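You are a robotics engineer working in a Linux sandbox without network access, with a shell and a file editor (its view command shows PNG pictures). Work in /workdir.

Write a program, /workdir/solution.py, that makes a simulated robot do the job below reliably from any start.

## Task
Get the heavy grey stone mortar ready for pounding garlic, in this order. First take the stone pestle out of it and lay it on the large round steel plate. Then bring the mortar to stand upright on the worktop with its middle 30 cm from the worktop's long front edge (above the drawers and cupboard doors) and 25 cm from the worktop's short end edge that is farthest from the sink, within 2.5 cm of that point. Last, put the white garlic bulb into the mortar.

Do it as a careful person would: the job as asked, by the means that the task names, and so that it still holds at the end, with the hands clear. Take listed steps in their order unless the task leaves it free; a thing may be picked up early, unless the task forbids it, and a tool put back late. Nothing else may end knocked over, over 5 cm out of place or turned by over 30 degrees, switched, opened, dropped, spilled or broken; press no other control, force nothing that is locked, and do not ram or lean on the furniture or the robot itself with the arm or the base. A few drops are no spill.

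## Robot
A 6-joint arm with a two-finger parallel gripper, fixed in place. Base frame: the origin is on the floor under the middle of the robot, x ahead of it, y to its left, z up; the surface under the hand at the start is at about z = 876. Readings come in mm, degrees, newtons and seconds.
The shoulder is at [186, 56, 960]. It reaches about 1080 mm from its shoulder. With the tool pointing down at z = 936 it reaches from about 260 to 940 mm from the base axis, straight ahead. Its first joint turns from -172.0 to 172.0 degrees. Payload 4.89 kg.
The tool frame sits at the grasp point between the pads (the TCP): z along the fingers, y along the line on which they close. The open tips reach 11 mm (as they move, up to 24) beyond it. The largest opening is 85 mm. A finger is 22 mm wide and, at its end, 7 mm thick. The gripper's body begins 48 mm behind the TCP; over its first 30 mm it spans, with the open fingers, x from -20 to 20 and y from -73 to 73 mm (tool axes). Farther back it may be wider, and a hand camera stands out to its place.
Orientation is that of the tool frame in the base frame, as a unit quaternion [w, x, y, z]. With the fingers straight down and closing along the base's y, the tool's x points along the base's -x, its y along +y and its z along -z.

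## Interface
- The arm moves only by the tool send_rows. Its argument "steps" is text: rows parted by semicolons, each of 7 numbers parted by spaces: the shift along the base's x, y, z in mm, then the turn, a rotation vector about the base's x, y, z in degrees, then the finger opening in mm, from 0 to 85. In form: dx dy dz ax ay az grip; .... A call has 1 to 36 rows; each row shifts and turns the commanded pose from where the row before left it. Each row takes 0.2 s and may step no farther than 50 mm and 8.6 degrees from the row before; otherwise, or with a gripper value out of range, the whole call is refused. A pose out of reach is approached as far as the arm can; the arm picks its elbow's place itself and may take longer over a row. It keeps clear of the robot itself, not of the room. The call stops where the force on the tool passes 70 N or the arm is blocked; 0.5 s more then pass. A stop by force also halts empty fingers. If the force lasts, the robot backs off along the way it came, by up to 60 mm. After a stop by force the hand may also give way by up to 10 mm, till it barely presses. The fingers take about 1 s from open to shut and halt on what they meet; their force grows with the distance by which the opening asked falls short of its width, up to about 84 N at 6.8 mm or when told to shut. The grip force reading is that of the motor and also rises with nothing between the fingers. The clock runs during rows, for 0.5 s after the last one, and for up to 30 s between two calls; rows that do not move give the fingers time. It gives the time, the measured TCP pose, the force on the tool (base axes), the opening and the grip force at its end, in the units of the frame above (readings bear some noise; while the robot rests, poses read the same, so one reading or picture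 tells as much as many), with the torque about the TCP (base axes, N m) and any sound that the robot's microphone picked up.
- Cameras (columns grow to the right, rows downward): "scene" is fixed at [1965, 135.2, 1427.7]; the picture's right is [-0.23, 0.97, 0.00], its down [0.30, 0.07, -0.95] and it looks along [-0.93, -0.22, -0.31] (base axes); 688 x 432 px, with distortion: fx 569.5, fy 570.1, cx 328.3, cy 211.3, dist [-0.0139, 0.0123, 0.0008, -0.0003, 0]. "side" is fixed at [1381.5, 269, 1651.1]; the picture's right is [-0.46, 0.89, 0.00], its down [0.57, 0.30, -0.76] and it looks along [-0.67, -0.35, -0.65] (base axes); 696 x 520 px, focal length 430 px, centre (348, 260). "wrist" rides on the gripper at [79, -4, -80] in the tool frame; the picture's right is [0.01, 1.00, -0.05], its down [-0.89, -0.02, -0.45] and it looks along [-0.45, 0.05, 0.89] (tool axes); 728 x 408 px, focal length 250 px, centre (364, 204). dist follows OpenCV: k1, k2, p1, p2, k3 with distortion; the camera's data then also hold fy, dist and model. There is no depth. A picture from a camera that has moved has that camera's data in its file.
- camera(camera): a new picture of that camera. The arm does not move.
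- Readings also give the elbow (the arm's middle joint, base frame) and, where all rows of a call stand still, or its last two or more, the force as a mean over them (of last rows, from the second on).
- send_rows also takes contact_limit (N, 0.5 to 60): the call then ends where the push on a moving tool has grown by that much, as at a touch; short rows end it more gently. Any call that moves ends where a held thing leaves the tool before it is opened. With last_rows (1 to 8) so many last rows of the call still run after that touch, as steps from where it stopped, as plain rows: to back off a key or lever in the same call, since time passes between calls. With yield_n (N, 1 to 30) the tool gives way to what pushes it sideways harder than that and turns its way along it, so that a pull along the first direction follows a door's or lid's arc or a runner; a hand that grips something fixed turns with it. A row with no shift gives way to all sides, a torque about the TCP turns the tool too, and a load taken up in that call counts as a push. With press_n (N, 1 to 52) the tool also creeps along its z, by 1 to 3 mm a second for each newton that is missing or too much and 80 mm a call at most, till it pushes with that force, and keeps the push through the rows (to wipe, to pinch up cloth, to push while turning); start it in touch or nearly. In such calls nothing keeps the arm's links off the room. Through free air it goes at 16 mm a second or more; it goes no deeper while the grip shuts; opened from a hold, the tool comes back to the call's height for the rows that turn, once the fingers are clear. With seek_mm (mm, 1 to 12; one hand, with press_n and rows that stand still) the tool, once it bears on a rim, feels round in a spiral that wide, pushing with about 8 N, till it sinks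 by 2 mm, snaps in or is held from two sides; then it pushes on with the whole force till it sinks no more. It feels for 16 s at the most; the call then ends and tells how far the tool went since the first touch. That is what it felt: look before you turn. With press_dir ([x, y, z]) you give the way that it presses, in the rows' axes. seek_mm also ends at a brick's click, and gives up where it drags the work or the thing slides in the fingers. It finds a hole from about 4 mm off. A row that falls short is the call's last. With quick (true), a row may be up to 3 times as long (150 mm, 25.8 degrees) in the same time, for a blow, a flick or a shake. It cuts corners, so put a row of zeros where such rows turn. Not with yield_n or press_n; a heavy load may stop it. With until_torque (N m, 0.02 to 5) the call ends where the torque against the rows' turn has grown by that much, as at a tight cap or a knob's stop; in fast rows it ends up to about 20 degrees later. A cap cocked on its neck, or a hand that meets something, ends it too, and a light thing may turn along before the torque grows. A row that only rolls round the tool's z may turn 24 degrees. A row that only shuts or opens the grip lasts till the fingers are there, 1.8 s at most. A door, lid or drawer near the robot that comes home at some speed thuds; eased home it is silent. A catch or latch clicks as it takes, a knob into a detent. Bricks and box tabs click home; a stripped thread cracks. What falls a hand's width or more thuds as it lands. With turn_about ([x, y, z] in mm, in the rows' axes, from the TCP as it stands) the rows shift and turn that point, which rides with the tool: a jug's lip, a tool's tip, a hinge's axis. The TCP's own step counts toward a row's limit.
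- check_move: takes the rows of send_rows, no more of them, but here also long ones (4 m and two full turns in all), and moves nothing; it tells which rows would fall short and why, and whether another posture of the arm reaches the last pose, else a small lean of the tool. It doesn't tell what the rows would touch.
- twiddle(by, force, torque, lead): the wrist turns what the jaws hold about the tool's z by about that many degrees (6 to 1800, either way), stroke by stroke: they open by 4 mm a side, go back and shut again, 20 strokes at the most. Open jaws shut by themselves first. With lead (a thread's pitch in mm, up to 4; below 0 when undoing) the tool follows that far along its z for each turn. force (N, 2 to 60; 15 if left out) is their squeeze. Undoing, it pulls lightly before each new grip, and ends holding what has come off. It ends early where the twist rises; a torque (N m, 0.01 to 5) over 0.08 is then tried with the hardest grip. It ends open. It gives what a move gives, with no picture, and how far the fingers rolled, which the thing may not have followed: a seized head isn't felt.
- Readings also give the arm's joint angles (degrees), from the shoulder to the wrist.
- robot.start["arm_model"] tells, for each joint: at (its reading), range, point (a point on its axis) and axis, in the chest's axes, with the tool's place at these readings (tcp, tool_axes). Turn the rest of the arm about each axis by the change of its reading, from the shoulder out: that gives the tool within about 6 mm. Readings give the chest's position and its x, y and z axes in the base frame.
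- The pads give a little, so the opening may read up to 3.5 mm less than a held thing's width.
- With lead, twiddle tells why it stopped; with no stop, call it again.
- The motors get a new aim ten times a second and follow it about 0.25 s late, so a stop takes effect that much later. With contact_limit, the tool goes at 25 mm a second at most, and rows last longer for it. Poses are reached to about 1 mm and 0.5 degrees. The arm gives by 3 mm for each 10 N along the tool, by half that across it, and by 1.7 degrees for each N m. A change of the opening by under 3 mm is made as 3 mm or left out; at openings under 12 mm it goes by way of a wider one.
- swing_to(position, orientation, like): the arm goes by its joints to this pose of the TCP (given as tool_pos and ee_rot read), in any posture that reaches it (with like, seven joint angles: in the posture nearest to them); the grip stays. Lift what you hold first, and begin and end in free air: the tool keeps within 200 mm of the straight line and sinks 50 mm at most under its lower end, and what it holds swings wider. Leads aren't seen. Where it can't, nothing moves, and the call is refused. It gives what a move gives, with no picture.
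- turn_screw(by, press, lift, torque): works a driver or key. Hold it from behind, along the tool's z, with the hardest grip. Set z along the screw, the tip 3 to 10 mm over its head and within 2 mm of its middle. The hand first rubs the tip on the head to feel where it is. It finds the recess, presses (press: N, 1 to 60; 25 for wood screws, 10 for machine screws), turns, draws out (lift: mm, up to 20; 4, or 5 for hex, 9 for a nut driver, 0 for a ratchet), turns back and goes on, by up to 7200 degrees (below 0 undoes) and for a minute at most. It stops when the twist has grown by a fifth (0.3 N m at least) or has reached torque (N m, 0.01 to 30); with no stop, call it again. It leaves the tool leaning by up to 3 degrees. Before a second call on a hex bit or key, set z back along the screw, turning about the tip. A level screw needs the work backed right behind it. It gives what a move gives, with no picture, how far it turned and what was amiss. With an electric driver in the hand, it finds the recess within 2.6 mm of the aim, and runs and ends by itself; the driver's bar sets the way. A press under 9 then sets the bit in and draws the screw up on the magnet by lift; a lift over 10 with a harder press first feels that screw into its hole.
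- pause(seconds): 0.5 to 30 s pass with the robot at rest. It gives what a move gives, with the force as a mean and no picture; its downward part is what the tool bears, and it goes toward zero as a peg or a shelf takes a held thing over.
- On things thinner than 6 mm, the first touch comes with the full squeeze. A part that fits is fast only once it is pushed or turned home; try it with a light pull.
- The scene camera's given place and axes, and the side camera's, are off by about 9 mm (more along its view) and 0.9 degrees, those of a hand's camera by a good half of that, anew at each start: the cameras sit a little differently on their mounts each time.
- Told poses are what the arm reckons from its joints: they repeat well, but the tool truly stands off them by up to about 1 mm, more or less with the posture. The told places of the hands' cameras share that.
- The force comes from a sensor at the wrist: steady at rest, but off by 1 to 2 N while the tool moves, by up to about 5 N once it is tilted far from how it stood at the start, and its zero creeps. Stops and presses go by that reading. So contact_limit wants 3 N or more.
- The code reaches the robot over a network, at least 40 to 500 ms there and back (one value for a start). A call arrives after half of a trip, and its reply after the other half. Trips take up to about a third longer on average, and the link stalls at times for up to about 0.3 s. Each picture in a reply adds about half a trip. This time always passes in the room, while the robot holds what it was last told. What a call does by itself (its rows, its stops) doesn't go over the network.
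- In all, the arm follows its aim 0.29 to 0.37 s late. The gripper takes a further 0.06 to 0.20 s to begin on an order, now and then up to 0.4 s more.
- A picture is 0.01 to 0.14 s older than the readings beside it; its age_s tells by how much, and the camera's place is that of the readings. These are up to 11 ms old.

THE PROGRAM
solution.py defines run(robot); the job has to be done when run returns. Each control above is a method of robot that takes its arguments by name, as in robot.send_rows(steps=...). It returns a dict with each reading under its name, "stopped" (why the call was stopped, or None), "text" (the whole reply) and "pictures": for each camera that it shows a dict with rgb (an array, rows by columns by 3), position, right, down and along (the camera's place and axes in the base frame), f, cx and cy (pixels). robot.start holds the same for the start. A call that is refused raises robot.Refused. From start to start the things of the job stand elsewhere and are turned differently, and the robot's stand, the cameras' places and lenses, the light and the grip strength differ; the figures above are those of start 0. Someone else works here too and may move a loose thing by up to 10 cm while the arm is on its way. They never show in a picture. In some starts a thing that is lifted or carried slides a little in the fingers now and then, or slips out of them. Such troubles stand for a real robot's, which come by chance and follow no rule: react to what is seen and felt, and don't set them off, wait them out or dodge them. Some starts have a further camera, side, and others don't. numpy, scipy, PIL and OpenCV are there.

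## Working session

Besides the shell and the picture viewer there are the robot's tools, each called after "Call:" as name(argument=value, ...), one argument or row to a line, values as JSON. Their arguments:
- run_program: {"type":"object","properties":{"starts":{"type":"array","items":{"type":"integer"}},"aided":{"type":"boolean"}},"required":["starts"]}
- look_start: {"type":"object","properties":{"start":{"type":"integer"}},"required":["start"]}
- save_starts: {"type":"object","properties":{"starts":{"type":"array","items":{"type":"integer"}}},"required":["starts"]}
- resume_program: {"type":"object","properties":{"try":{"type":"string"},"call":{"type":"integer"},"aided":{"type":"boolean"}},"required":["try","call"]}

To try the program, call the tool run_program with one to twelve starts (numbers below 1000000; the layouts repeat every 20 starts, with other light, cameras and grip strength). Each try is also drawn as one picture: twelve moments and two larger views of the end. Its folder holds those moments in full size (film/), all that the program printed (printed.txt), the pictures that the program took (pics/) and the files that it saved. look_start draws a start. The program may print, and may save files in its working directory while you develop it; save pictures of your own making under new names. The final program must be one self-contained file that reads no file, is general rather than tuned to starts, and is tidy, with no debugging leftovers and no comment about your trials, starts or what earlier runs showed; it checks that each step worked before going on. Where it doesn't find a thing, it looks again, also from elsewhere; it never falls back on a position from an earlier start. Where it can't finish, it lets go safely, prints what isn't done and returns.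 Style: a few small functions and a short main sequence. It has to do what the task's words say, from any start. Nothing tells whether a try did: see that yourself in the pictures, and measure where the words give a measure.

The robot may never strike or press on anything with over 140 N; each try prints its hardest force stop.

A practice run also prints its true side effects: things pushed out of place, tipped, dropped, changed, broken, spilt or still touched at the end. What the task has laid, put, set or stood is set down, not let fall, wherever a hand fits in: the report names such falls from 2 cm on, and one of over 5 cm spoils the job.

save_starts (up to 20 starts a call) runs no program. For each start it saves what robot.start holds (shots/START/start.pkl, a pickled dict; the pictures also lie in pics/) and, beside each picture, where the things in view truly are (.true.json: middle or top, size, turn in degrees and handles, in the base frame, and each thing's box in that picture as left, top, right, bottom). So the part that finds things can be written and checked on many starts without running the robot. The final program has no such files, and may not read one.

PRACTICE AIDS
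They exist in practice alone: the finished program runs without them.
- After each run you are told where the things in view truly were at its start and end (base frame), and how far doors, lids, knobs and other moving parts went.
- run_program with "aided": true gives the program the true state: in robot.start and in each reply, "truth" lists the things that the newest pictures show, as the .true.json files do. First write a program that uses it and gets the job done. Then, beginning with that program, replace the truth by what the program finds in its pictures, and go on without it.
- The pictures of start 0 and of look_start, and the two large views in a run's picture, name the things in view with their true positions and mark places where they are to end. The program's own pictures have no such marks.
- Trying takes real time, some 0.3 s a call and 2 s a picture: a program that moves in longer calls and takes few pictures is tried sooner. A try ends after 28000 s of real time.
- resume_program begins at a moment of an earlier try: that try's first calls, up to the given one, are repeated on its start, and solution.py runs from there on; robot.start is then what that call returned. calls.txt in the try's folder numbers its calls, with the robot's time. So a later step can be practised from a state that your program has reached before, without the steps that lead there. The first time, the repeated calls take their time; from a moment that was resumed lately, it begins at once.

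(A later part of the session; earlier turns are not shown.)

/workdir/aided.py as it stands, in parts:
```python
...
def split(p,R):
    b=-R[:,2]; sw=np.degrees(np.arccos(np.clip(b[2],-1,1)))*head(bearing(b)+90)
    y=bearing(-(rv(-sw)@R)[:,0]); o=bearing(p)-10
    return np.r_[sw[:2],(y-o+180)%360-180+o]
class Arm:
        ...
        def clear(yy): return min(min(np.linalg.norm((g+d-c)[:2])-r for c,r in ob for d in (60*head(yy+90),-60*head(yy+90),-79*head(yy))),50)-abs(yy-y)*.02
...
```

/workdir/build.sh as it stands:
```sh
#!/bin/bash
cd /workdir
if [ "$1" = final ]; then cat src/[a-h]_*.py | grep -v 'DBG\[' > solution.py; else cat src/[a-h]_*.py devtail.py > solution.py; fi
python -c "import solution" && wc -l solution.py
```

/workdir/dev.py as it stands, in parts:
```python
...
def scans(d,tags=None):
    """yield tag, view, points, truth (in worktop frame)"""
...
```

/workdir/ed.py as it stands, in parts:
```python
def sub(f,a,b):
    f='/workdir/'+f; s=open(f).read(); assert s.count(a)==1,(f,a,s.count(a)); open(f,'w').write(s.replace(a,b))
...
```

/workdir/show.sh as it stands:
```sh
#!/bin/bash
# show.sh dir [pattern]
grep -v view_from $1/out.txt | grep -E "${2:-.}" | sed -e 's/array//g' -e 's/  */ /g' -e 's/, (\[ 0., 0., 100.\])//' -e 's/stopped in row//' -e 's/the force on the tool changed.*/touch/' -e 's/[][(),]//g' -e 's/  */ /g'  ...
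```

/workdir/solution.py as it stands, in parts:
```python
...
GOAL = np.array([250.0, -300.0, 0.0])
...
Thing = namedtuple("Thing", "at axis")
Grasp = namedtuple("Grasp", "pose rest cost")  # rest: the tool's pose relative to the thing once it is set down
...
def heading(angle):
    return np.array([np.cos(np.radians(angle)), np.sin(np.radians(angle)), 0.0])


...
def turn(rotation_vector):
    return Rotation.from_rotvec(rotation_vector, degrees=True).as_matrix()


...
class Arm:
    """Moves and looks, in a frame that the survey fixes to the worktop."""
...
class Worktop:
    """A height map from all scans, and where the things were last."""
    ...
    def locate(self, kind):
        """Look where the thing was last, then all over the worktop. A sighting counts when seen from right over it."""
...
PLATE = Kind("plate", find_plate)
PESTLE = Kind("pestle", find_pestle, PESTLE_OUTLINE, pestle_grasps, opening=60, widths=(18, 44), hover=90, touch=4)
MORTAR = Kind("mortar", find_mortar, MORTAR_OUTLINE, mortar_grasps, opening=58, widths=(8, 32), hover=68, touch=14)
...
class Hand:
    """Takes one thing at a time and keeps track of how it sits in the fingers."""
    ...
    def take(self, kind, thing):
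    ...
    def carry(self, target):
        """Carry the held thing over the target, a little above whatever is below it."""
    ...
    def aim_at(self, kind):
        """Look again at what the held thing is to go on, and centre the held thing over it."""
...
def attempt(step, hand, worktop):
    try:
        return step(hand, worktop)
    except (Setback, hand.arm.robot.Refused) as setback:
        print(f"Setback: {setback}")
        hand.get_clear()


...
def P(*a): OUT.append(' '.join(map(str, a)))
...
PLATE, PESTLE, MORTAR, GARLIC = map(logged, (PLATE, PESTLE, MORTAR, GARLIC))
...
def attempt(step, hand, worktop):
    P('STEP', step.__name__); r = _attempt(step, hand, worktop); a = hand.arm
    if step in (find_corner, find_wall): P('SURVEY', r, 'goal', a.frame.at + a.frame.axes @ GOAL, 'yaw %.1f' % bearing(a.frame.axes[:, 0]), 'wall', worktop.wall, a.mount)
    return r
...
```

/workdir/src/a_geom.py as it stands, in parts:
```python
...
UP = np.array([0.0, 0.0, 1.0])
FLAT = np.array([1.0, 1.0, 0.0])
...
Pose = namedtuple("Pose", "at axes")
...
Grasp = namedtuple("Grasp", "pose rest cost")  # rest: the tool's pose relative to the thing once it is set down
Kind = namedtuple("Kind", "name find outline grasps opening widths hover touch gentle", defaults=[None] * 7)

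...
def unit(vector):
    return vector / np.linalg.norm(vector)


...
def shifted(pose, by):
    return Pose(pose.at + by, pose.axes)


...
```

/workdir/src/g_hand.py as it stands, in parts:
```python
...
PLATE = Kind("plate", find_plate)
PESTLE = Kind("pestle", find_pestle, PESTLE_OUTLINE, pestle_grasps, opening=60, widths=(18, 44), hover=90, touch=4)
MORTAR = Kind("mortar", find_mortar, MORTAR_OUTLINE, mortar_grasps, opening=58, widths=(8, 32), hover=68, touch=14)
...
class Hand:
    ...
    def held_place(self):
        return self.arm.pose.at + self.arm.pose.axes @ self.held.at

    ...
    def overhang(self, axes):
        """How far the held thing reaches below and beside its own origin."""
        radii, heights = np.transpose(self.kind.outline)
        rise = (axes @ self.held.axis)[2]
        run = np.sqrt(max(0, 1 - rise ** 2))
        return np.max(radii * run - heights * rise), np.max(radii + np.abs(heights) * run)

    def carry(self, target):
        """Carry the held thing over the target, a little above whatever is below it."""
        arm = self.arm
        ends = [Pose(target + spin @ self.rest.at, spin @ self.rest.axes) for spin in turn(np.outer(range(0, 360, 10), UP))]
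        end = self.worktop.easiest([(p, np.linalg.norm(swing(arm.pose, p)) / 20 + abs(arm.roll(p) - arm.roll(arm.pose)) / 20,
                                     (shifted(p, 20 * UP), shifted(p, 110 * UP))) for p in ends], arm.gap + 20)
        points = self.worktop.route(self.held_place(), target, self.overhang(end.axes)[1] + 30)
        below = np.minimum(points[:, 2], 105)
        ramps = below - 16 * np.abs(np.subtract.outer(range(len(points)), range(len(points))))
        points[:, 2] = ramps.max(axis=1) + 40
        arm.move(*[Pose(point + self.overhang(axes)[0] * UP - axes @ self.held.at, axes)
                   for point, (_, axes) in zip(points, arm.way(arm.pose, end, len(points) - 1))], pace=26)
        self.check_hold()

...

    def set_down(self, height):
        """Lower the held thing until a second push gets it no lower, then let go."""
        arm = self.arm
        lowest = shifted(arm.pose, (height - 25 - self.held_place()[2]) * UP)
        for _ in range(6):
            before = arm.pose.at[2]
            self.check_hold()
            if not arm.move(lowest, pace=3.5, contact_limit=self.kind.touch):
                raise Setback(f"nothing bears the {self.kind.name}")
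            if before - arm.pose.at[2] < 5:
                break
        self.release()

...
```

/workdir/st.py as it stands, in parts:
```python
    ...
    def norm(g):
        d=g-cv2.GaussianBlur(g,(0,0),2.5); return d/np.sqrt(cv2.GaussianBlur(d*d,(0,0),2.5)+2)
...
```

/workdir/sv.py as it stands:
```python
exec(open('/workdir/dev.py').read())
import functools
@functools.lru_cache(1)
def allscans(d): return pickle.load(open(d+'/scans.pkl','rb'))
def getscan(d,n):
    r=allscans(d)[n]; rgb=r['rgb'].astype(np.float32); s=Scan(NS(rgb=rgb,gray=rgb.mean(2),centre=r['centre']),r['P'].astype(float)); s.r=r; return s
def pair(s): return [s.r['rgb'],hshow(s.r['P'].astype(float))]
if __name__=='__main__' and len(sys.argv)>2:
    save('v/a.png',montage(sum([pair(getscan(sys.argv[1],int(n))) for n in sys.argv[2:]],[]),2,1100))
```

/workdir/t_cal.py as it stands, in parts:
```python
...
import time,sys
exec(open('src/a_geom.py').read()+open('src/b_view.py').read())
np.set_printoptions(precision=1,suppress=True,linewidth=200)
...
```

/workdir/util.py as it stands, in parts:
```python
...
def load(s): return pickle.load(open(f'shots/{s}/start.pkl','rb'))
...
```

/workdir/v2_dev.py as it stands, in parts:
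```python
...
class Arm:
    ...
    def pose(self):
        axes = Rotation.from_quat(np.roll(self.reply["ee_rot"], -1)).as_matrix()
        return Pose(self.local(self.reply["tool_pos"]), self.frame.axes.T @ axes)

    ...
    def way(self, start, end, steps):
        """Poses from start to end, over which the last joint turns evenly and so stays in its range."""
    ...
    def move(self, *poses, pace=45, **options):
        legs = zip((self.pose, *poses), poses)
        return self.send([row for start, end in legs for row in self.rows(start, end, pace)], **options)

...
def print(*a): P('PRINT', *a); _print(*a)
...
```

```bash
cd /workdir && ./show.sh runs/020_start11 | cut -c1-130 | head -150
```

```text
STEP find_corner
SURVEY False goal 541.4 -50.5 872.7 yaw 4.0 wall None -0.2 -0.2 0.2 -0.7 2.3 -11.5
STEP find_corner
SURVEY True goal 540.9 -50.3 872.6 yaw 4.0 wall None -0.2 -0.2 0.2 -0.7 2.3 -11.5
STEP find_wall
SURVEY True goal 540.9 -50.3 872.6 yaw 4.0 wall -966.0 -0.2 -0.2 0.2 -0.7 2.3 -11.5
STEP lay_pestle
FIND plate scan 0 None score 20.0
FIND plate scan 1 None score 33.0
FIND plate scan 2 667.1 -132.8 0. score 62.0
FIND plate scan 3 666.6 -135.9 0. score 93.0
FIND mortar scan 0 None score 9.0
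FIND mortar scan 1 129.4 -901.3 0. score 480.0
FIND mortar scan 4 129.5 -901. 0. score 1007.0
FIND pestle scan 4 153.6 -872.6 92. 33.4 39.3 85.7 score 272.0
 approach t 84.9 n 4 99.5 -798.6 340.2 lean 10 J6 -19.8 str 699 F 0.2 -0.6 -0.6 gap 60.5 0.0 
FIND pestle scan 5 152.8 -873.9 91.9 32.5 41.2 85.1 score 541.0
 reach_down t 97.3 n 12 161.7 -856.6 130.1 lean 34 J6 -88.6 str 572 F -1.4 -0.5 0.9 gap 60.5 0.0 
 set_grip t 99.6 n 4 161.6 -856.7 129.9 lean 33 J6 -88.6 str 573 F -1.0 -1.0 1.2 gap 26.7 29.8 
 take t 101.1 n 3 161.4 -856.8 150.6 lean 34 J6 -88.6 str 581 F -1.0 -1.4 -2.6 gap 26.7 30.1 
ROUTE 321. 105. 100. 88. 88. 59. 39. 15. 15. 31. 15. 14. 11. 24. 50. 50. 50. 39. 92.
 carry t 114.7 n 78 393.9 -290. 143.1 lean 29 J6 45.9 str 526 F 1.8 0.4 0.1 gap 0.0 18.9 23: the held thing left the tool; the com
PRINT Setback: 23: the held thing left the tool; the commanded pose is now the measured one
 back_off t 116.8 n 6 394. -290.1 218.2 lean 29 J6 45.9 str 566 F 1.6 0.4 -0.3 gap 0.0 19.1 
STEP lay_pestle
 rise t 120.0 n 11 368.6 -289.3 339.7 lean 0 J6 -17.1 str 691 F 0.6 0.4 -0.8 gap 85.2 0.1 
FIND plate scan 6 667.2 -134.2 0. score 89.0
FIND pestle scan 7 458.8 -265.5 22.5 -11.6 -98.5 12.4 score 201.0
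FIND pestle scan 8 463.8 -270.8 16.8 -1.7 -100. -2.1 score 421.0
 approach t 144.6 n 1 440.3 -262.6 339.4 lean 0 J6 3.2 str 742 F 0.0 0.6 -0.8 gap 60.5 0.1 
FIND pestle scan 9 463.8 -271.1 16.4 -0.4 -100. -2.4 score 594.0
 reach_down t 157.4 n 12 463.7 -275.5 27. lean 18 J6 -99.7 str 602 F -0.2 0.5 -0.4 gap 60.5 0.0 
 reach_down t 159.1 n 11 463.3 -275.5 21.2 lean 18 J6 -99.8 str 600 F -0.7 0.2 0.0 gap 60.5 0.0 4: touch
 reach_down t 160.2 n 1 464.6 -276.2 27. lean 19 J6 -100.2 str 601 F -0.8 -0.3 -2.2 gap 60.5 0.0 
 set_grip t 162.7 n 4 464.6 -276.1 27.5 lean 19 J6 -100.2 str 601 F -0.9 0.3 -2.0 gap 27.3 29.6 
 take t 164.2 n 3 464.6 -276.3 47.1 lean 19 J6 -100.2 str 607 F -0.7 0.3 -5.3 gap 27.3 29.9 
ROUTE 51. 51. 15. 15. 51. 50. 45. 45.
 carry t 172.2 n 34 670.3 -137. 117.3 lean 20 J6 -142.0 str 771 F -1.0 -0.4 -3.8 gap 27.3 29.7 
FIND plate scan 10 667.5 -131.1 0. score 54.0
 aim_at t 178.6 n 1 671.2 -134.7 130. lean 20 J6 -141.9 str 776 F -0.3 -0.5 -4.2 gap 27.3 30.2 
 set_down t 185.7 n 35 671.1 -134. 32.6 lean 20 J6 -141.9 str 752 F -0.6 -0.2 -2.1 gap 27.3 30.3 31: touch
 set_down t 187.1 n 7 671.1 -134. 32.5 lean 20 J6 -141.9 str 752 F -0.2 -0.2 -1.8 gap 27.3 29.9 3: touch
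 set_grip t 189.2 n 3 671.2 -134. 32.5 lean 20 J6 -141.9 str 752 F -0.3 -0.4 -0.2 gap 51.1 0.2 
 back_off t 191.2 n 6 671.2 -134. 107. lean 20 J6 -141.9 str 770 F -0.6 -0.1 -1.3 gap 51.1 0.1 
STEP lay_pestle
 rise t 195.7 n 18 548.3 -160. 339.4 lean 15 J6 -19.1 str 762 F 1.0 0.1 -0.6 gap 85.2 0.0 
FIND plate scan 11 666.7 -133.7 0. score 89.0
FIND pestle scan 11 672.1 -130.7 19.3 78.8 -61.3 -4.9 score 360.0
STEP stand_mortar
FIND mortar scan 13 130.1 -900.4 0. score 1419.0
 approach t 223.2 n 3 46.9 -806.5 339.6 lean 15 J6 -30.3 str 666 F 0.0 0.1 -0.4 gap 58.3 0.2 
FIND mortar scan 14 129.5 -900.3 0. score 868.0
 reach_down t 233.4 n 9 75.9 -886.1 60.1 lean 10 J6 25.7 str 630 F 0.4 0.5 0.3 gap 58.3 0.0 
 set_grip t 235.9 n 4 76.3 -886.6 60.7 lean 10 J6 25.7 str 631 F 2.0 -0.6 2.3 gap 18.0 30.0 
 take t 237.8 n 3 75.9 -886.2 79.1 lean 9 J6 25.8 str 638 F 0.5 0.3 -14.6 gap 18.0 29.6 
ROUTE 321. 10. 10. 14. 68. 50. 29. 29. 29. 12. 12. 12.
 carry t 249.9 n 50 195.3 -314.3 111.5 lean 11 J6 39.5 str 369 F 0.7 -0.1 -13.9 gap 28.8 23.7 
 set_down t 253.0 n 23 196.1 -315. 84.1 lean 12 J6 39.2 str 349 F 0.3 -0.4 -10.7 gap 27.3 25.1 12: touch
 set_down t 254.5 n 15 195.7 -315.2 83.7 lean 12 J6 39.1 str 347 F 0.9 -0.3 -10.5 gap 26.7 24.7 4: touch
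 set_grip t 256.4 n 3 196.1 -314.3 83.3 lean 11 J6 39.6 str 351 F 0.5 0.5 -0.2 gap 50.8 0.0 
 back_off t 258.5 n 6 195.6 -314.5 158. lean 11 J6 39.6 str 402 F 0.6 0.6 -0.5 gap 50.8 0.1 
STEP stand_mortar
 rise t 261.0 n 8 172.2 -307.2 339.6 lean 0 J6 -15.5 str 571 F 0.4 0.9 -1.2 gap 85.2 0.1 
FIND mortar scan 15 240.2 -303.7 0. score 1285.0
 approach t 269.2 n 4 214.9 -306.2 340.6 lean 0 J6 -33.6 str 595 F 0.8 1.1 -1.1 gap 58.3 0.2 
FIND mortar scan 16 254.2 -241.2 0. score 1183.0
PRINT Setback: the mortar is not where it was
 back_off t 278.4 n 6 174.6 -321.2 202.1 lean 10 J6 37.3 str 427 F 0.5 0.4 -0.7 gap 58.3 0.0 
STEP stand_mortar
 rise t 280.9 n 8 151. -313.6 339.9 lean 0 J6 -15.1 str 562 F 0.8 0.8 -1.2 gap 85.2 0.2 
FIND mortar scan 17 254.3 -241.1 0. score 1304.0
FIND mortar scan 18 255.2 -241.6 0. score 1366.0
 approach t 295.2 n 1 230.9 -237.8 340.1 lean 0 J6 -12.6 str 599 F 0.7 0.7 -1.0 gap 58.3 0.0 
FIND mortar scan 19 256. -240.1 0. score 952.0
 reach_down t 306.0 n 9 200.9 -254. 60.5 lean 10 J6 48.0 str 331 F 0.7 -0.3 0.4 gap 58.3 0.1 
 set_grip t 308.5 n 4 201.4 -254.3 61.3 lean 10 J6 48.1 str 332 F 3.2 -0.2 2.1 gap 18.0 30.1 
 take t 310.3 n 3 200.8 -254.4 79.8 lean 10 J6 48.1 str 346 F 1.1 0.3 -13.9 gap 17.7 29.9 
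ROUTE 47. 16. 47.
 carry t 313.4 n 14 186.9 -283.6 148.6 lean 11 J6 51.3 str 380 F 0.2 0.3 -0.3 gap 0.0 17.9 12: the held thing left the tool; the c
PRINT Setback: 12: the held thing left the tool; the commanded pose is now the measured one
 back_off t 315.5 n 6 186.4 -283.5 223.5 lean 11 J6 51.3 str 439 F 0.4 0.3 -0.6 gap 0.0 23.0 
STEP stand_mortar
 rise t 318.6 n 11 161.3 -280.7 340.4 lean 0 J6 -23.3 str 564 F 1.2 0.4 -0.7 gap 85.2 0.0 
FIND mortar scan 20 212.7 -261.9 0. score 1439.0
 approach t 326.5 n 2 189.1 -255.1 339.9 lean 0 J6 -7.9 str 575 F 0.9 0.6 -0.4 gap 58.3 0.0 
FIND mortar scan 21 212.8 -260.1 0. score 976.0
 reach_down t 336.6 n 9 164.3 -288.4 59.6 lean 10 J6 24.1 str 315 F 0.8 0.2 -0.2 gap 58.3 0.0 
 set_grip t 339.1 n 4 164.6 -288.3 60.3 lean 10 J6 24.1 str 314 F 2.3 1.2 2.0 gap 20.1 29.9 
 take t 340.6 n 3 164.2 -288.7 79.4 lean 9 J6 24.3 str 330 F 0.4 0.5 -14.2 gap 20.1 29.2 
ROUTE 28. 27. 27.
 carry t 343.8 n 11 197.6 -318.9 127.2 lean 11 J6 33.9 str 384 F 0.1 0.5 -14.0 gap 31.6 23.5 
 set_down t 347.8 n 27 197. -318.8 85.7 lean 12 J6 33.4 str 352 F 0.4 -0.1 -10.5 gap 31.3 23.9 16: touch
 set_down t 349.3 n 15 197.3 -318.9 85.5 lean 12 J6 33.4 str 352 F -0.3 0.1 -10.4 gap 30.7 24.9 4: touch
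 set_grip t 351.2 n 3 197.5 -318.4 85. lean 11 J6 33.8 str 356 F 0.8 0.3 -0.2 gap 54.9 0.1 
 back_off t 353.3 n 6 197.2 -318.3 160.2 lean 11 J6 33.8 str 408 F 0.6 0.2 -0.9 gap 54.9 0.1 
STEP stand_mortar
 rise t 355.6 n 7 174.4 -310.1 340.1 lean 0 J6 -11.4 str 573 F 0.3 0.3 -1.3 gap 85.2 0.2 
FIND mortar scan 22 241.1 -302.9 0. score 1312.0
STEP put_garlic
FIND mortar scan 22 241.1 -302.9 0. score 1312.0
FIND mortar scan 22 241.1 -302.9 0. score 1312.0
FIND garlic scan 23 262.9 -560.5 -2. score 145.0
FIND garlic scan 24 265.6 -561.3 -2. score 200.0
 approach t 380.6 n 3 244.1 -549. 340. lean 0 J6 -20.0 str 675 F 0.3 1.0 -0.8 gap 85.2 0.0 
FIND garlic scan 25 266. -561.9 -2. score 275.0
 reach_down t 392.5 n 12 266.5 -562.9 31.1 lean 0 J6 -3.0 str 521 F 0.3 0.5 0.2 gap 85.2 0.1 
 reach_down t 395.2 n 11 266.3 -562.4 11. lean 0 J6 -2.9 str 514 F 0.4 0.7 0.3 gap 85.2 0.6 9: touch
 reach_down t 396.3 n 1 265.8 -561.6 31. lean 0 J6 -3.2 str 521 F -0.1 0.3 -1.2 gap 85.2 0.0 
 set_grip t 397.9 n 1 266. -561.6 31. lean 0 J6 -3.2 str 522 F -0.1 0.3 -0.8 gap 63.2 0.1 
 set_grip t 399.0 n 1 266. -561.5 31. lean 0 J6 -3.2 str 522 F -0.1 0.8 -1.1 gap 60.5 0.0 
 set_grip t 400.7 n 1 266. -561.6 31. lean 0 J6 -3.2 str 522 F 0.3 0.5 -1.1 gap 57.4 0.0 
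 set_grip t 402.4 n 1 265.9 -561.6 31.2 lean 0 J6 -3.2 str 522 F 0.2 0.4 -0.8 gap 55.5 28.2 
 take t 403.5 n 3 266.1 -561.8 46.2 lean 0 J6 -3.2 str 527 F 0.4 0.7 -1.1 gap 54.2 0.0 3: the held thing left the tool; the comman
PRINT Setback: 3: the held thing left the tool; the commanded pose is now the measured one
 set_grip t 405.2 n 3 266.1 -561.8 46.2 lean 0 J6 -3.2 str 528 F 0.2 0.5 -1.2 gap 62.3 0.0 
 back_off t 407.3 n 6 265.9 -561.3 121.6 lean 0 J6 -3.2 str 560 F 0.1 0.5 -1.2 gap 62.3 0.1 
STEP put_garlic
 rise t 410.1 n 5 243.4 -551.9 338.7 lean 0 J6 -24.0 str 676 F 0.3 1.3 -0.9 gap 85.2 0.0 
FIND mortar scan 26 242.1 -302.9 0. score 1418.0
FIND mortar scan 26 242.1 -302.9 0. score 1418.0
FIND garlic scan 27 265.9 -561.8 -2. score 227.0
 approach t 426.9 n 1 248.2 -543.8 340.7 lean 0 J6 -4.3 str 677 F 0.5 0.9 -0.7 gap 85.2 0.0 
FIND garlic scan 28 265.5 -562. -2. score 274.0
 reach_down t 438.0 n 12 266.7 -561.9 31.9 lean 0 J6 -3.1 str 523 F 0.6 1.5 -0.2 gap 85.2 0.1 
 reach_down t 440.7 n 11 266.5 -561.9 11. lean 0 J6 -3.0 str 515 F 0.4 1.5 0.1 gap 85.2 0.4 9: touch
 reach_down t 441.8 n 1 265.1 -561.9 31.4 lean 0 J6 -3.0 str 519 F 0.2 1.0 -1.2 gap 85.2 0.0 
 set_grip t 443.3 n 1 265.1 -561.9 31.2 lean 0 J6 -3.0 str 519 F 0.2 0.9 -1.2 gap 63.2 0.0 
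 set_grip t 445.0 n 1 265.1 -562. 31.2 lean 0 J6 -3.0 str 519 F 0.2 0.8 -1.3 gap 60.5 0.0 
 set_grip t 446.7 n 1 265.1 -562. 31.2 lean 0 J6 -3.0 str 519 F 0.3 1.0 -1.5 gap 57.4 0.0 
 set_grip t 448.4 n 1 265.1 -562. 31.4 lean 0 J6 -3.0 str 520 F 0.0 0.9 -1.5 gap 55.5 2.9 
 set_grip t 450.0 n 1 265.1 -562. 31.4 lean 0 J6 -3.0 str 520 F 0.0 1.1 -1.3 gap 55.5 13.3 
 set_grip t 451.3 n 1 265.1 -562. 31.5 lean 0 J6 -3.0 str 520 F 0.1 0.9 -1.4 gap 55.5 29.2 
 take t 452.8 n 3 264.8 -561.9 50.9 lean 0 J6 -3.0 str 527 F 0.5 0.7 -1.9 gap 55.5 29.4 
ROUTE 123. 4. 16. 24. 107. 107.
 carry t 459.3 n 28 242.1 -302. 176. lean 0 J6 -31.8 str 487 F 0.0 1.0 -1.4 gap 55.5 28.8 
FIND mortar scan 29 242.1 -303.4 0. score 951.0
 aim_at t 465.8 n 1 242.3 -303.7 175.6 lean 0 J6 -32.0 str 487 F 0.4 0.7 -1.3 gap 55.5 28.8 
 set_down t 473.1 n 42 242.4 -303.6 68.1 lean 0 J6 -31.9 str 421 F 0.4 1.2 -0.1 gap 55.2 28.8 33: touch
 set_down t 474.4 n 12 242.4 -303.6 67.9 lean 0 J6 -31.9 str 420 F 0.6 1.2 -0.1 gap 55.2 28.4 3: touch
 set_grip t 476.1 n 3 242.3 -303.5 68.3 lean 0 J6 -31.9 str 420 F 0.4 1.1 0.4 gap 63.9 0.4 
 back_off t 478.2 n 6 242. -303.1 143.2 lean 0 J6 -31.9 str 464 F 0.2 1.0 -0.9 gap 63.9 0.0 
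STEP put_garlic
 rise t 480.1 n 5 217.3 -301.9 339.9 lean 0 J6 -23.9 str 595 F 0.5 0.6 -1.0 gap 84.9 0.1 
FIND mortar scan 30 242.3 -303.5 0. score 1041.0
FIND mortar scan 30 242.3 -303.5 0. score 1041.0
STEP lay_pestle
FIND plate scan 31 667.8 -133. 0. score 98.0
FIND pestle scan 31 670.3 -126.5 19.8 78.5 -61.9 -2.4 score 309.0
PRINT Done.
```

```bash
cd /workdir && python sv.py runs/020_start17 9 10 11; for d in runs/019* runs/020*; do echo $d $(grep -m3 -E "set_down" $d/out.txt | sed -e 's/  */ /g' | awk '{print $0}' | sed -e 's/.*\[\(.*\)\] lean \([0-9]*\).*gap \([0-9.]*\) \([0-9.]*\).*/\1 L\2 g\3 f\4;/'); done
```

```text
runs/019_start1 526.4 -99.6 98. L46 g26.9 f93.4; 525.4 -99.1 97.5 L47 g26.9 f94.0; 198.4 -276.7 68.6 L11 g16.8 f93.9;
runs/019_start10 509.4 -58.6 37.5 L37 g26.7 f25.1; 509.5 -58.6 37.2 L37 g26.7 f25.3; 194.1 -305.5 61. L11 g19.1 f25.1;
runs/019_start3 736.1 -118.8 38.5 L37 g26.8 f62.6; 735.7 -119.9 38.6 L37 g26.8 f62.9; 207.6 -265. 62.3 L10 g19.3 f62.6;
runs/019_start4 602.4 -74.2 37.4 L37 g26.9 f46.6; 602.3 -74. 36.9 L37 g26.9 f47.0; 203.4 -333. 69.8 L10 g14.0 f46.9;
runs/019_start7 519.5 -134.9 45. L47 g26.8 f25.9; 519.5 -135. 44.8 L47 g26.8 f25.9; 197.1 -281.1 67.2 L11 g16.0 f25.6;
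runs/019_start8 496.8 -122.7 33.5 L37 g26.7 f40.3; 496.8 -122.6 32.8 L37 g26.7 f40.0; 194.4 -295.9 60.8 L11 g19.5 f39.4;
runs/020_start11 671.1 -134. 32.6 L20 g27.3 f30.3; 671.1 -134. 32.5 L20 g27.3 f29.9; 196.1 -315. 84.1 L12 g27.3 f25.1;
runs/020_start12 563.2 -77. 35. L37 g26.7 f97.0; 563.3 -77.1 34.7 L37 g26.7 f97.1; 197.2 -320.1 65.9 L11 g15.3 f96.7;
runs/020_start13 551.8 -87.4 46.4 L27 g26.7 f56.8; 551.9 -87.7 46.1 L27 g26.7 f56.3; 203.4 -268.8 59.8 L11 g19.5 f56.8;
runs/020_start15 491.2 -114.4 33.4 L36 g27.0 f84.8; 491.1 -114.6 32.9 L37 g27.0 f84.4; 194.3 -310.2 61.4 L11 g18.6 f84.7;
runs/020_start16 524. -47.1 32.6 L47 g26.9 f24.9; 523.9 -47. 32. L47 g26.9 f25.1; 197.1 -320.3 60.6 L11 g19.1 f24.5;
runs/020_start17 529.9 -73.5 92.8 L37 g26.5 f23.9; 529.9 -73.4 90.5 L37 g26.5 f23.9; 194.8 -314.2 65.8 L11 g18.5 f24.7;
runs/020_start18 495.6 -112.7 41.6 L37 g26.8 f57.2; 495.4 -112.6 41.1 L37 g26.8 f57.2; 195.5 -315. 68.9 L10 g14.1 f57.7;
runs/020_start19 550. -72.1 32.6 L37 g26.7 f75.0; 550. -71.6 31.9 L37 g26.7 f74.8; 193.9 -300.5 60.4 L10 g19.6 f75.1;
runs/020_start2 538.9 -73.5 33.1 L47 g26.9 f69.1; 539.1 -73. 32.1 L48 g26.9 f68.7; 196.6 -281.1 61.4 L10 g18.9 f69.4;
runs/020_start5 577.2 -99.1 32.2 L47 g26.9 f32.1; 577.2 -99.1 32.4 L47 g26.9 f31.3; 194.4 -305. 60.6 L11 g19.1 f31.8;
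runs/020_start6 493. -60.7 35.3 L37 g26.7 f82.4; 493. -60.9 34.9 L37 g26.7 f83.0; 201. -271.9 60.7 L10 g18.9 f82.4;
runs/020_start9 616.7 -52.4 31.3 L47 g26.9 f31.1; 616.4 -52.1 30.1 L47 g26.9 f30.9; 194. -305.3 60.4 L11 g17.9 f30.5;
```

View /workdir/v/a.png

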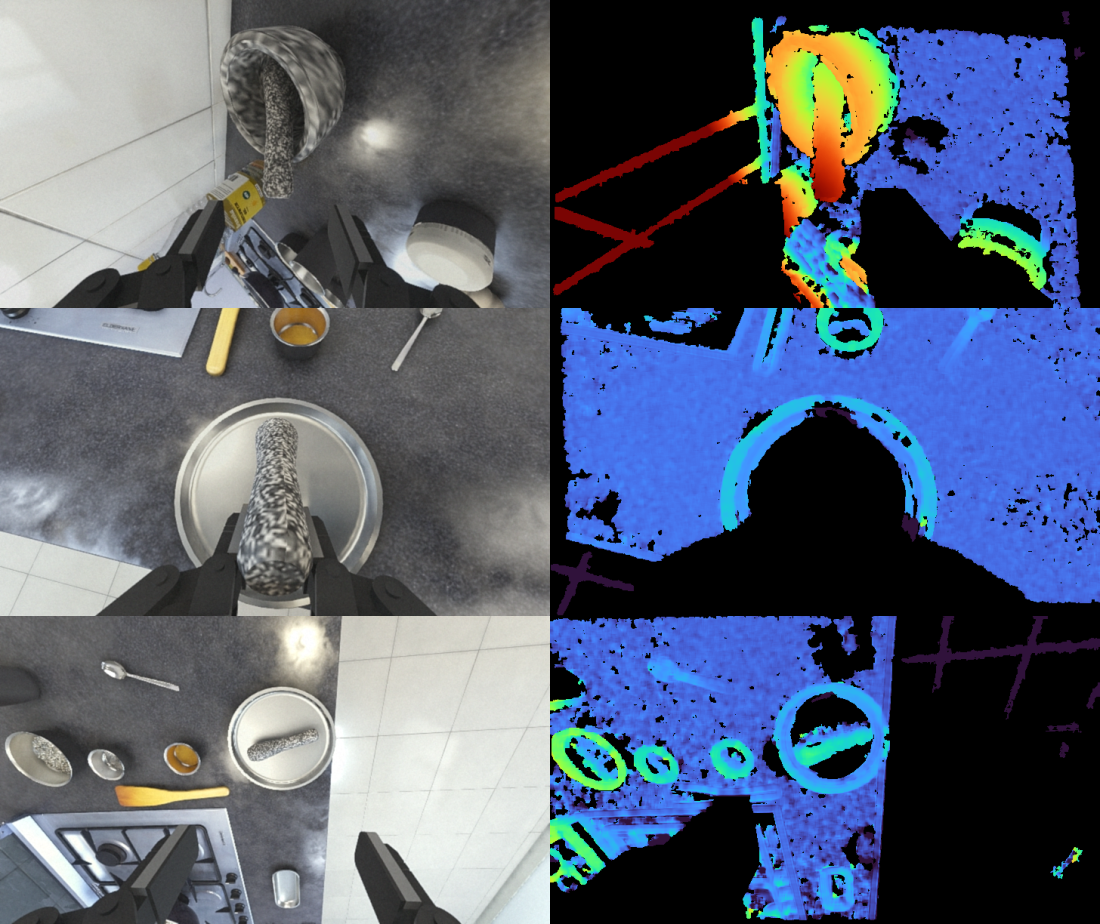

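View /workdir/runs/020_start17/film/07_149s.png

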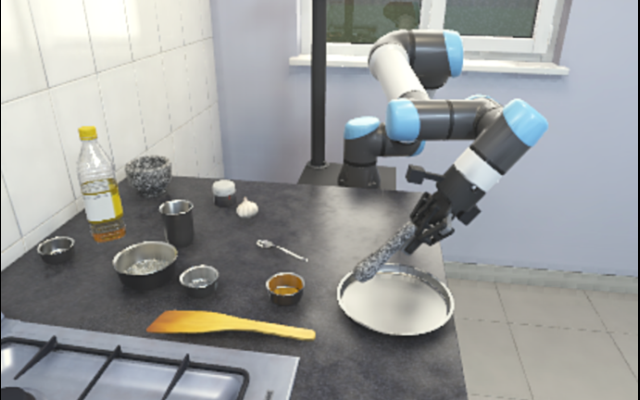

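```bash
cd /workdir && ./show.sh runs/019_start1 | sed -n 8,32p; ./show.sh runs/020_start13 'FIND plate|set_down' | head; ./show.sh runs/020_start5 'FIND plate|set_down' | head -8; grep -n "torque" runs/020_start17/calls.txt | head -3; sed -n 60,75p runs/020_start17/calls.txt | cut -c1-200
```

```text
FIND plate scan 0 None score 29.0
FIND plate scan 1 530.7 -136.2 0. score 49.0
FIND plate scan 2 525.6 -141.4 0. score 97.0
FIND mortar scan 0 None score 0
FIND mortar scan 1 110. -874.8 0. score 822.0
FIND mortar scan 3 109.1 -873.5 0. score 997.0
FIND pestle scan 3 138.2 -851.6 91.7 20.5 51.4 83.3 score 445.0
 approach t 74.3 n 2 96.8 -810.1 340. lean 5 J6 -26.8 str 710 F -1.0 0.5 0.4 gap 60.5 0.2 
FIND pestle scan 4 138.5 -852.8 90. 20.3 50.9 83.6 score 507.0
 reach_down t 85.8 n 12 142.8 -829.4 127.9 lean 43 J6 -73.5 str 468 F -2.8 -0.6 -0.5 gap 60.5 0.1 
 set_grip t 88.5 n 4 142.9 -829.2 127.8 lean 43 J6 -73.4 str 467 F -2.1 -0.7 -0.2 gap 26.4 94.2 
 take t 90.0 n 3 142.6 -829.1 147.5 lean 43 J6 -73.4 str 473 F -1.6 -0.6 -4.2 gap 26.4 93.7 
ROUTE 330. 100. 99. 80. 80. 73. 7. 15. 15. 15. 41. 43. 10. 24. 43. 33. 33.
 carry t 105.6 n 69 526.5 -97.2 104.9 lean 46 J6 -71.1 str 741 F -3.2 -3.2 -2.8 gap 26.9 93.2 
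FIND plate scan 5 525.7 -143.5 0. score 56.0
 aim_at t 111.9 n 1 526. -99.5 130. lean 46 J6 -71.6 str 748 F -3.4 -3.6 -2.6 gap 26.9 93.6 
 set_down t 114.9 n 35 526.4 -99.6 98. lean 46 J6 -71.5 str 739 F -3.1 -2.4 -1.1 gap 26.9 93.4 11: touch
 set_down t 116.2 n 26 525.4 -99.1 97.5 lean 47 J6 -71.5 str 737 F -2.7 -2.8 -0.9 gap 26.9 94.0 3: touch
 set_grip t 118.0 n 3 525.5 -99.1 97.5 lean 47 J6 -71.5 str 737 F -2.9 -3.4 1.4 gap 50.9 0.5 
 back_off t 120.1 n 6 525.5 -100.1 172.9 lean 47 J6 -71.6 str 760 F -3.1 -2.7 0.3 gap 50.9 0.1 
STEP lay_pestle
 rise t 124.6 n 13 468.9 -115.1 340.2 lean 5 J6 -17.3 str 750 F -0.1 0.3 -1.0 gap 84.7 0.0 
FIND plate scan 6 528.3 -141.2 0. score 98.0
FIND pestle scan 6 525.5 -126. 20.3 0.7 99.9 -3.9 score 473.0
STEP stand_mortar
FIND plate scan 0 None score 33.0
FIND plate scan 1 547.7 -137.6 0. score 70.0
FIND plate scan 2 552. -134. 0. score 98.0
FIND plate scan 5 551.1 -129.4 0. score 55.0
 set_down t 129.9 n 35 551.8 -87.4 46.4 lean 27 J6 -81.7 str 729 F -1.0 -0.6 -2.6 gap 26.7 56.8 27: touch
 set_down t 131.3 n 11 551.9 -87.7 46.1 lean 27 J6 -81.6 str 728 F -1.6 -1.3 -2.5 gap 26.7 56.3 3: touch
FIND plate scan 6 550.2 -134. 0. score 96.0
 set_down t 241.9 n 20 203.4 -268.8 59.8 lean 11 J6 101.4 str 334 F -0.4 -0.5 -11.3 gap 19.5 56.8 16: touch
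 set_down t 243.6 n 8 203.3 -268.6 60. lean 10 J6 101.5 str 337 F -0.4 -1.0 -10.8 gap 19.5 56.6 4: touch
 set_down t 324.2 n 42 248.5 -301.4 66.8 lean 0 J6 -1.2 str 427 F -0.3 -0.8 0.8 gap 55.2 24.0 34: touch
FIND plate scan 0 None score 24.0
FIND plate scan 1 573.9 -142.5 0. score 62.0
FIND plate scan 2 575.9 -147.7 0. score 98.0
FIND plate scan 7 577.7 -142.6 0. score 41.0
 set_down t 126.3 n 35 577.2 -99.1 32.2 lean 47 J6 -79.9 str 757 F 1.8 -2.6 -0.6 gap 26.9 32.1 31: touch
 set_down t 127.5 n 7 577.2 -99.1 32.4 lean 47 J6 -79.9 str 756 F 1.9 -2.2 -0.3 gap 26.9 31.3 3: touch
FIND plate scan 8 575.7 -146.3 0. score 97.0
 set_down t 191.2 n 21 194.4 -305. 60.6 lean 11 J6 46.6 str 357 F -0.1 0.1 -10.6 gap 19.1 31.8 17: touch
60 73.8 s camera
61 77.2 s send_rows
62 80.8 s send_rows
63 81.1 s camera
64 82.1 s send_rows
65 82.2 s camera
66 83.1 s send_rows
67 83.2 s camera
68 88.9 s send_rows
69 91.0 s send_rows
70 92.3 s send_rows
71 94.0 s send_rows
72 95.9 s send_rows
73 99.2 s send_rows
74 103.3 s send_rows
75 103.4 s camera
```

```bash
cd /workdir && cat ed.py && python - <<'EOF'
from ed import sub
sub('src/a_geom.py','''"name find outline grasps opening widths hover touch gentle", defaults=[None] * 7)''','''"name find outline grasps opening widths hover touch gentle dangle", defaults=[0] * 8)''')
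sub('src/g_hand.py','''opening=60, widths=(18, 44), hover=90, touch=4)''','''opening=60, widths=(18, 44), hover=90, touch=4,
              dangle=118)''')
sub('src/g_hand.py','''        """Carry the held thing over the target, a little above whatever is below it."""
        arm = self.arm
''','''        """Carry the held thing over the target, a little above whatever is below it."""
        def over(point, axes):
            at = point + (self.overhang(axes)[0] + 40) * UP - axes @ self.held.at
            return Pose(at + max(0, point[2] + self.kind.dangle - at[2]) * UP, axes)

        arm = self.arm
''')
sub('src/g_hand.py','''        points[:, 2] = ramps.max(axis=1) + 40
        arm.move(*[Pose(point + self.overhang(axes)[0] * UP - axes @ self.held.at, axes)
                   for point, (_, axes) in zip(points, arm.way(arm.pose, end, len(points) - 1))], pace=26)
''','''        points[:, 2] = ramps.max(axis=1)
        turning = arm.way(arm.pose, end, len(points) - 1)
        arm.move(*[over(point, pose.axes) for point, pose in zip(points, turning)], pace=26)
''')
sub('src/g_hand.py','''    def set_down(self, height):
        """Lower the held thing until a second push gets it no lower, then let go."""
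        arm = self.arm
''','''    def swing_down(self, height):
        """Lower a long thing in an arc about its far end. If it dangles from the fingers, this turns it level."""
        lever = (self.arm.pose.at - self.held_place()) * FLAT
        radius = np.linalg.norm(lever) + 55
        level = shifted(self.arm.pose, (height - self.held_place()[2]) * UP)
        arc = [shifted(level, radius * ((np.cos(angle) - 1) * unit(lever) + np.sin(angle) * UP))
               for angle in np.arange(12, 1.45 * radius, 4.5)[::-1] / radius]
        self.arm.move(arc[0], pace=20)
        self.arm.move(*arc[1:], contact_limit=35)

    def set_down(self, height):
        """Lower the held thing until a second push gets it no lower, then let go."""
        arm = self.arm
        if self.kind.dangle:
            self.swing_down(height)
''')
EOF
./build.sh; grep -n " s " runs/019_start1/calls.txt | awk '$2>100 && $2<118' ; grep " s " runs/020_start17/calls.txt | awk '$2>145 && $2<158'; python - <<'EOF'
import pickle
for d in ('019_start1','020_start17'):
    s=pickle.load(open(f'/workdir/runs/{d}/scans.pkl','rb'))
    print(d, [x.tolist() for x in s[3]['frame']])
EOF
grep SURVEY runs/019_start1/out.txt
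```

```text
def sub(f,a,b):
    f='/workdir/'+f; s=open(f).read(); assert s.count(a)==1,(f,a,s.count(a)); open(f,'w').write(s.replace(a,b))
def cut(f,a,z,b):
    f='/workdir/'+f; s=open(f).read(); i=s.index(a); j=s.index(z,i) if z else len(s); open(f,'w').write(s[:i]+b+s[j:])
924 solution.py
60:60 105.6 s send_rows
61:61 107.0 s send_rows
62:62 107.2 s camera
63:63 108.4 s send_rows
64:64 108.6 s camera
65:65 109.8 s send_rows
66:66 110.0 s camera
67:67 111.9 s send_rows
68:68 114.9 s send_rows
69:69 116.2 s send_rows
97 148.2 s send_rows
98 149.1 s send_rows
99 149.2 s camera
100 150.1 s send_rows
101 150.2 s camera
102 151.2 s send_rows
103 151.3 s camera
104 152.9 s send_rows
105 156.1 s send_rows
106 157.3 s send_rows
SURVEY False goal [542.8  -6.6 866.5] yaw 6.6 wall None [-0.5 -0.  -0.1  2.4 -3.5 -1.4]
SURVEY True goal [544.2  -6.2 867. ] yaw 6.4 wall None [-0.5 -0.  -0.1  2.4 -3.4 -1.8]
SURVEY True goal [544.2  -6.2 867. ] yaw 6.4 wall -969.0 [-0.5 -0.  -0.1  2.4 -3.4 -1.8]Traceback (most recent call last):
  File "<stdin>", line 3, in <module>
FileNotFoundError: [Errno 2] No such file or directory: '/workdir/runs/019_start1/scans.pkl'
```

```bash
cd /workdir && cat > rtail.py <<'EOF'


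def _run(robot):
    arm = Arm(robot); worktop = Worktop(arm); hand = Hand(arm, worktop); CUR['arm'] = arm
    if robot.start['time'] < 130: goal, yaw, mount, slant = [544.2, -6.2, 867.], 6.4, [-0.5, 0, -0.1, 2.4, -3.4, -1.8], 40
    else: goal, yaw, mount, slant = [526.3, -63.7, 876.9], 0.4, [-0.3, -0.1, 0, -0.5, 0.4, 2.6], 50
    axes = turn(yaw * UP); arm.frame = Pose(np.array(goal) - axes @ GOAL, axes); arm.mount = np.array(mount); worktop.wall = -966
    arm.grip = 0
    axis = -np.array([np.sin(np.radians(slant)), 0, np.cos(np.radians(slant))])
    hand.kind, hand.held = PESTLE, Thing(-38 * axis + 8 * UP, axis)
    P('held', hand.held_place(), arm.pose.axes @ axis * 100)
    plate = hand.aim_at(PLATE)
    hand.set_down(25)
    worktop.last_place[PESTLE] = plate.at
    worktop.locate(PLATE); worktop.locate(PESTLE)
    for line in OUT:
        if 'view_from' not in line: _print(' '.join(line.split())[:150])
EOF
./build.sh; cat rtail.py >> solution.py
```

```text
924 solution.py
```

Call:
resume_program(
  try="019_start1",
  call=60,
)

```text
start 1: the program ran to its end; ended at 136 s after 20 calls; force stops 0; side effects: none; picture: runs/021_start1/film.png
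truly, at the start (base frame, mm): pestle middle [493.0, -568.0, 961.0], turned -107.0 degrees; steel plate middle [803.0, 183.0, 879.0], turned 88.0 degrees; mortar middle [468.0, -591.0, 913.0], turned -142.0 degrees; worktop right of the hob top [657.0, -306.0, 868.0], turned -174.0 degrees; garlic bulb middle [615.0, -128.0, 893.0], turned 44.0 degrees
truly, at the end (base frame, mm): pestle middle [808.0, 179.0, 887.0], turned -86.0 degrees; steel plate middle [803.0, 183.0, 879.0], turned 88.0 degrees; mortar middle [468.0, -591.0, 913.0], turned -142.0 degrees; worktop right of the hob top [657.0, -306.0, 868.0], turned -174.0 degrees; garlic bulb middle [615.0, -128.0, 893.0], turned 44.0 degrees; steel cup of turmeric middle [800.0, -19.0, 886.0], turned -114.0 degrees
truly, parts that move: dial turns from 0 (shut) to 355 (open) degrees: 0 at the start, 0 to 0 on the way, 0 at the end; yellow gas lever turns from 0 (shut) to 90 (open) degrees: 0 at the start, 0 to 0 on the way, 0 at the end
held [ 526.5 -140.9 97.1] [-0.2 99.8 6.2]
FIND plate scan 0 (array([ 528.9, -145.7, 0. ]), array([ 0., 0., 100.])) score 57.0
aim_at t 111.9 n 1 [ 529.4 -102.1 130. ] lean 46 J6 -71.8 str 749 F [-2.9, -3.1, -2.2] gap 26.9 93.6
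swing_down t 113.8 n 5 [ 529. -188.2 130.9] lean 46 J6 -80.3 str 716 F [-3.3, -2.7, -2.6] gap 26.9 94.0
swing_down t 120.4 n 29 [530.2 -98.7 54.4] lean 49 J6 -69.9 str 732 F [-3.8, 3.1, 16.7] gap 26.9 93.7
set_down t 122.0 n 14 [ 530. -100. 46.] lean 48 J6 -70.4 str 729 F [-3.4, -3.1, -2.3] gap 26.9 93.4 stopped in row 4: the force on the tool changed by
set_down t 123.4 n 12 [ 530.2 -100.2 43.5] lean 49 J6 -70.0 str 730 F [-2.7, -3.1, -1.3] gap 26.9 93.3 stopped in row 3: the force on the tool changed
set_grip t 125.2 n 3 [ 530.2 -100.2 43.4] lean 49 J6 -70.0 str 730 F [-3.2, -3.4, 0.8] gap 50.9 0.3
back_off t 127.3 n 6 [ 529.9 -100.1 118.1] lean 49 J6 -70.0 str 747 F [-3.8, -3.2, 0.1] gap 50.9 0.0
rise t 130.9 n 13 [ 473.9 -114.7 341. ] lean 5 J6 -15.6 str 755 F [0.3, 1.0, -0.6] gap 84.7 0.0
FIND plate scan 1 (array([ 525.1, -143.7, 0. ]), array([ 0., 0., 100.])) score 97.0
FIND pestle scan 1 (array([ 529.5, -146.1, 21.5]), array([ -0.5, 100. , -1.5])) score 495.0
goal [544.2  -6.2 867. ] t 135.1
```

```bash
cd /workdir && cat > itail.py <<'EOF'


def _run(robot):
    arm = Arm(robot); worktop = Worktop(arm); hand = Hand(arm, worktop); CUR['arm'] = arm
    while not attempt(find_corner, hand, worktop): pass
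    attempt(find_wall, hand, worktop)
    def axes(axis, slant, roll, flip):
        across = turn(roll * axis) @ unit(np.cross(UP, axis))
        along = -turn(-slant * across) @ axis
        return np.column_stack([flip * np.cross(across, along), flip * across, along])
    def grasps(pestle):
        for roll in range(-180, 180, 15):
            grip = axes(pestle.axis, -38, roll, 1)
            lean = np.degrees(np.arccos(min(1, -grip[2, 2])))
            if lean < 48:
                rest = axes(unit(heading(0) + 0.06 * UP), 50, 0, 1)
                yield Grasp(Pose(pestle.at + 38 * pestle.axis - 8 * grip[:, 2], grip), Pose(38 * unit(heading(0) + 0.06 * UP) - 8 * rest[:, 2], rest), 0.4 * lean)
    kind = PESTLE._replace(grasps=grasps)
    plate = worktop.locate(PLATE)
    worktop.last_place[PESTLE] = worktop.locate(MORTAR).at
    pestle = worktop.locate(PESTLE)
    kind = kind._replace(find=lambda s: pestle)
    hand.take(kind, pestle)
    hand.held = Thing(hand.held.at, unit(heading(0) + 0.06 * UP) @ hand.rest.axes)
    hand.carry(plate.at + 25 * UP)
    hand.aim_at(PLATE)
    n = len(OUT)
    hand.set_down(25)
    worktop.last_place[PESTLE] = plate.at
    worktop.fresh_scans.clear()
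    worktop.locate(PLATE); worktop.locate(PESTLE)
    for line in OUT[n:]:
        if 'view_from' not in line: _print(' '.join(line.split())[:130])
EOF
./build.sh; cat itail.py >> solution.py
```

```text
924 solution.py
```

Call:
run_program(
  starts=[12,17],
  aided=true,
)

```text
start 12: the program crashed; ended at 105 s after 72 calls; force stops 0; side effects: none; picture: runs/022_start12/film.png
truly, at the start (base frame, mm): pestle middle [421.0, -591.0, 966.0], turned -116.0 degrees; steel plate middle [876.0, 121.0, 884.0], turned -173.0 degrees; mortar middle [406.0, -623.0, 917.0], turned -142.0 degrees; worktop right of the hob top [642.0, -371.0, 872.0], turned -179.0 degrees; garlic bulb middle [514.0, -269.0, 898.0], turned -100.0 degrees; dial middle [492.0, -401.0, 920.0], turned to 0.0 degrees (shut 0.0, open 355.0); steel tumbler middle [616.0, -355.0, 921.0], turned -161.0 degrees; kitchen timer middle [492.0, -401.0, 890.0], turned -156.0 degrees; teaspoon middle [699.0, -151.0, 880.0], turned -62.0 degrees; steel cup of salt middle [780.0, -271.0, 891.0], turned 144.0 degrees; steel bowl of grated coconut middle [773.0, -409.0, 899.0], turned -150.0 degrees
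truly, at the end (base frame, mm): pestle middle [528.0, -43.0, 892.0], turned 17.0 degrees; steel plate middle [876.0, 121.0, 884.0], turned -173.0 degrees; mortar middle [406.0, -623.0, 917.0], turned -142.0 degrees; worktop right of the hob top [642.0, -371.0, 872.0], turned -179.0 degrees; garlic bulb middle [514.0, -269.0, 898.0], turned -100.0 degrees; teaspoon middle [699.0, -151.0, 880.0], turned -62.0 degrees; steel cup of turmeric middle [812.0, -115.0, 891.0], turned -142.0 degrees; steel tumbler middle [616.0, -355.0, 921.0], turned -161.0 degrees; steel cup of salt middle [780.0, -271.0, 891.0], turned 144.0 degrees; dial middle [492.0, -401.0, 920.0], turned to 0.0 degrees (shut 0.0, open 355.0); kitchen timer middle [492.0, -401.0, 890.0], turned -156.0 degrees
truly, parts that move: dial turns from 0 (shut) to 355 (open) degrees: 0 at the start, 0 to 0 on the way, 0 at the end
goal [558.3 -63.3 874.7] t 104.9
Traceback (most recent call last):
  File "solution.py", line 921, in run
    try: _run(robot)
         ~~~~^^^^^^^
  File "solution.py", line 949, in _run
    hand.carry(plate.at + 25 * UP)
    ~~~~~~~~~~^^^^^^^^^^^^^^^^^^^^
  File "solution.py", line 724, in carry
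    arm.move(*[over(point, pose.axes) for point, pose in zip(points, turning)], pace=26)
    ~~~~~~~~^^^^^^^^^^^^^^^^^^^^^^^^^^^^^^^^^^^^^^^^^^^^^^^^^^^^^^^^^^^^^^^^^^^^^^^^^^^^
  File "solution.py", line 452, in move
    return self.send([row for start, end in legs for row in self.rows(start, end, pace)], **options)
           ~~~~~~~~~^^^^^^^^^^^^^^^^^^^^^^^^^^^^^^^^^^^^^^^^^^^^^^^^^^^^^^^^^^^^^^^^^^^^^^^^^^^^^^^^
  File "solution.py", line 889, in send
    try: return _send(self, rows, **o)
                ~~~~~^^^^^^^^^^^^^^^^^
  File "solution.py", line 447, in send
    raise Setback(stopped or "a pose was out of reach")
<run_path>.Setback: stopped in row 7: the held thing left the tool; the commanded pose is now the measured one

start 17: the program ran to its end; ended at 134 s after 97 calls; force stops 0; side effects: pestle was let fall 4 cm into its place; picture: runs/022_start17/film.png
truly, at the start (base frame, mm): pestle middle [420.0, -543.0, 971.0], turned -109.0 degrees; steel plate middle [813.0, 119.0, 888.0], turned -169.0 degrees; mortar middle [409.0, -576.0, 922.0], turned -135.0 degrees; worktop right of the hob top [608.0, -373.0, 877.0], turned -179.0 degrees; garlic bulb middle [507.0, -268.0, 903.0], turned 42.0 degrees; dial middle [444.0, -354.0, 925.0], turned to 0.0 degrees (shut 0.0, open 355.0); kitchen timer middle [444.0, -354.0, 894.0], turned 135.0 degrees; lid middle [666.0, -578.0, 1144.0], turned -144.0 degrees; steel tumbler middle [668.0, -386.0, 925.0], turned 148.0 degrees
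truly, at the end (base frame, mm): pestle middle [826.0, 211.0, 911.0], turned -99.0 degrees; steel plate middle [813.0, 120.0, 888.0], turned -168.0 degrees; mortar middle [409.0, -576.0, 922.0], turned -135.0 degrees; worktop right of the hob top [608.0, -373.0, 877.0], turned -179.0 degrees; garlic bulb middle [507.0, -268.0, 903.0], turned 42.0 degrees; steel cup of turmeric middle [833.0, -91.0, 895.0], turned -165.0 degrees
truly, parts that move: dial turns from 0 (shut) to 355 (open) degrees: 0 at the start, 0 to 0 on the way, 0 at the end
swing_down t 113.1 n 7 [ 529.8 -157.6 129.3] lean 37 J6 -70.2 str 738 F [-1.4, 0.0, -1.6] gap 26.8 24.1
swing_down t 116.9 n 28 [ 539.9 -103.2 119. ] lean 37 J6 -65.5 str 759 F [-1.4, -0.5, -2.2] gap 26.5 24.7 stopped in row 16: the f
set_down t 118.0 n 32 [ 540.6 -103.5 117.1] lean 37 J6 -65.5 str 759 F [-1.5, -0.8, -1.3] gap 26.5 25.1 stopped in row 3: the forc
set_grip t 119.7 n 3 [ 540.7 -103.1 117. ] lean 37 J6 -65.5 str 760 F [-1.8, -0.5, 1.3] gap 50.0 0.1
back_off t 121.6 n 6 [ 540. -103. 191.7] lean 37 J6 -65.5 str 787 F [-2.0, -0.7, 0.7] gap 50.0 0.1
rise t 124.5 n 11 [ 484.9 -120.5 340.6] lean 5 J6 -20.6 str 757 F [0.5, -0.8, 0.3] gap 85.2 0.0
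FIND plate scan 8 (array([ 536.4, -120.5, 0. ]), array([ 0., 0., 100.])) score 88.0
FIND pestle scan 8 (array([550.1, -27.2, 31. ]), array([12.1, 97.3, 19.8])) score 492.0
FIND pestle scan 9 (array([550.2, -26.5, 31.3]), array([12.5, 97.1, 20.4])) score 516.0
goal [525.8 -63.9 878.4] t 133.3
```

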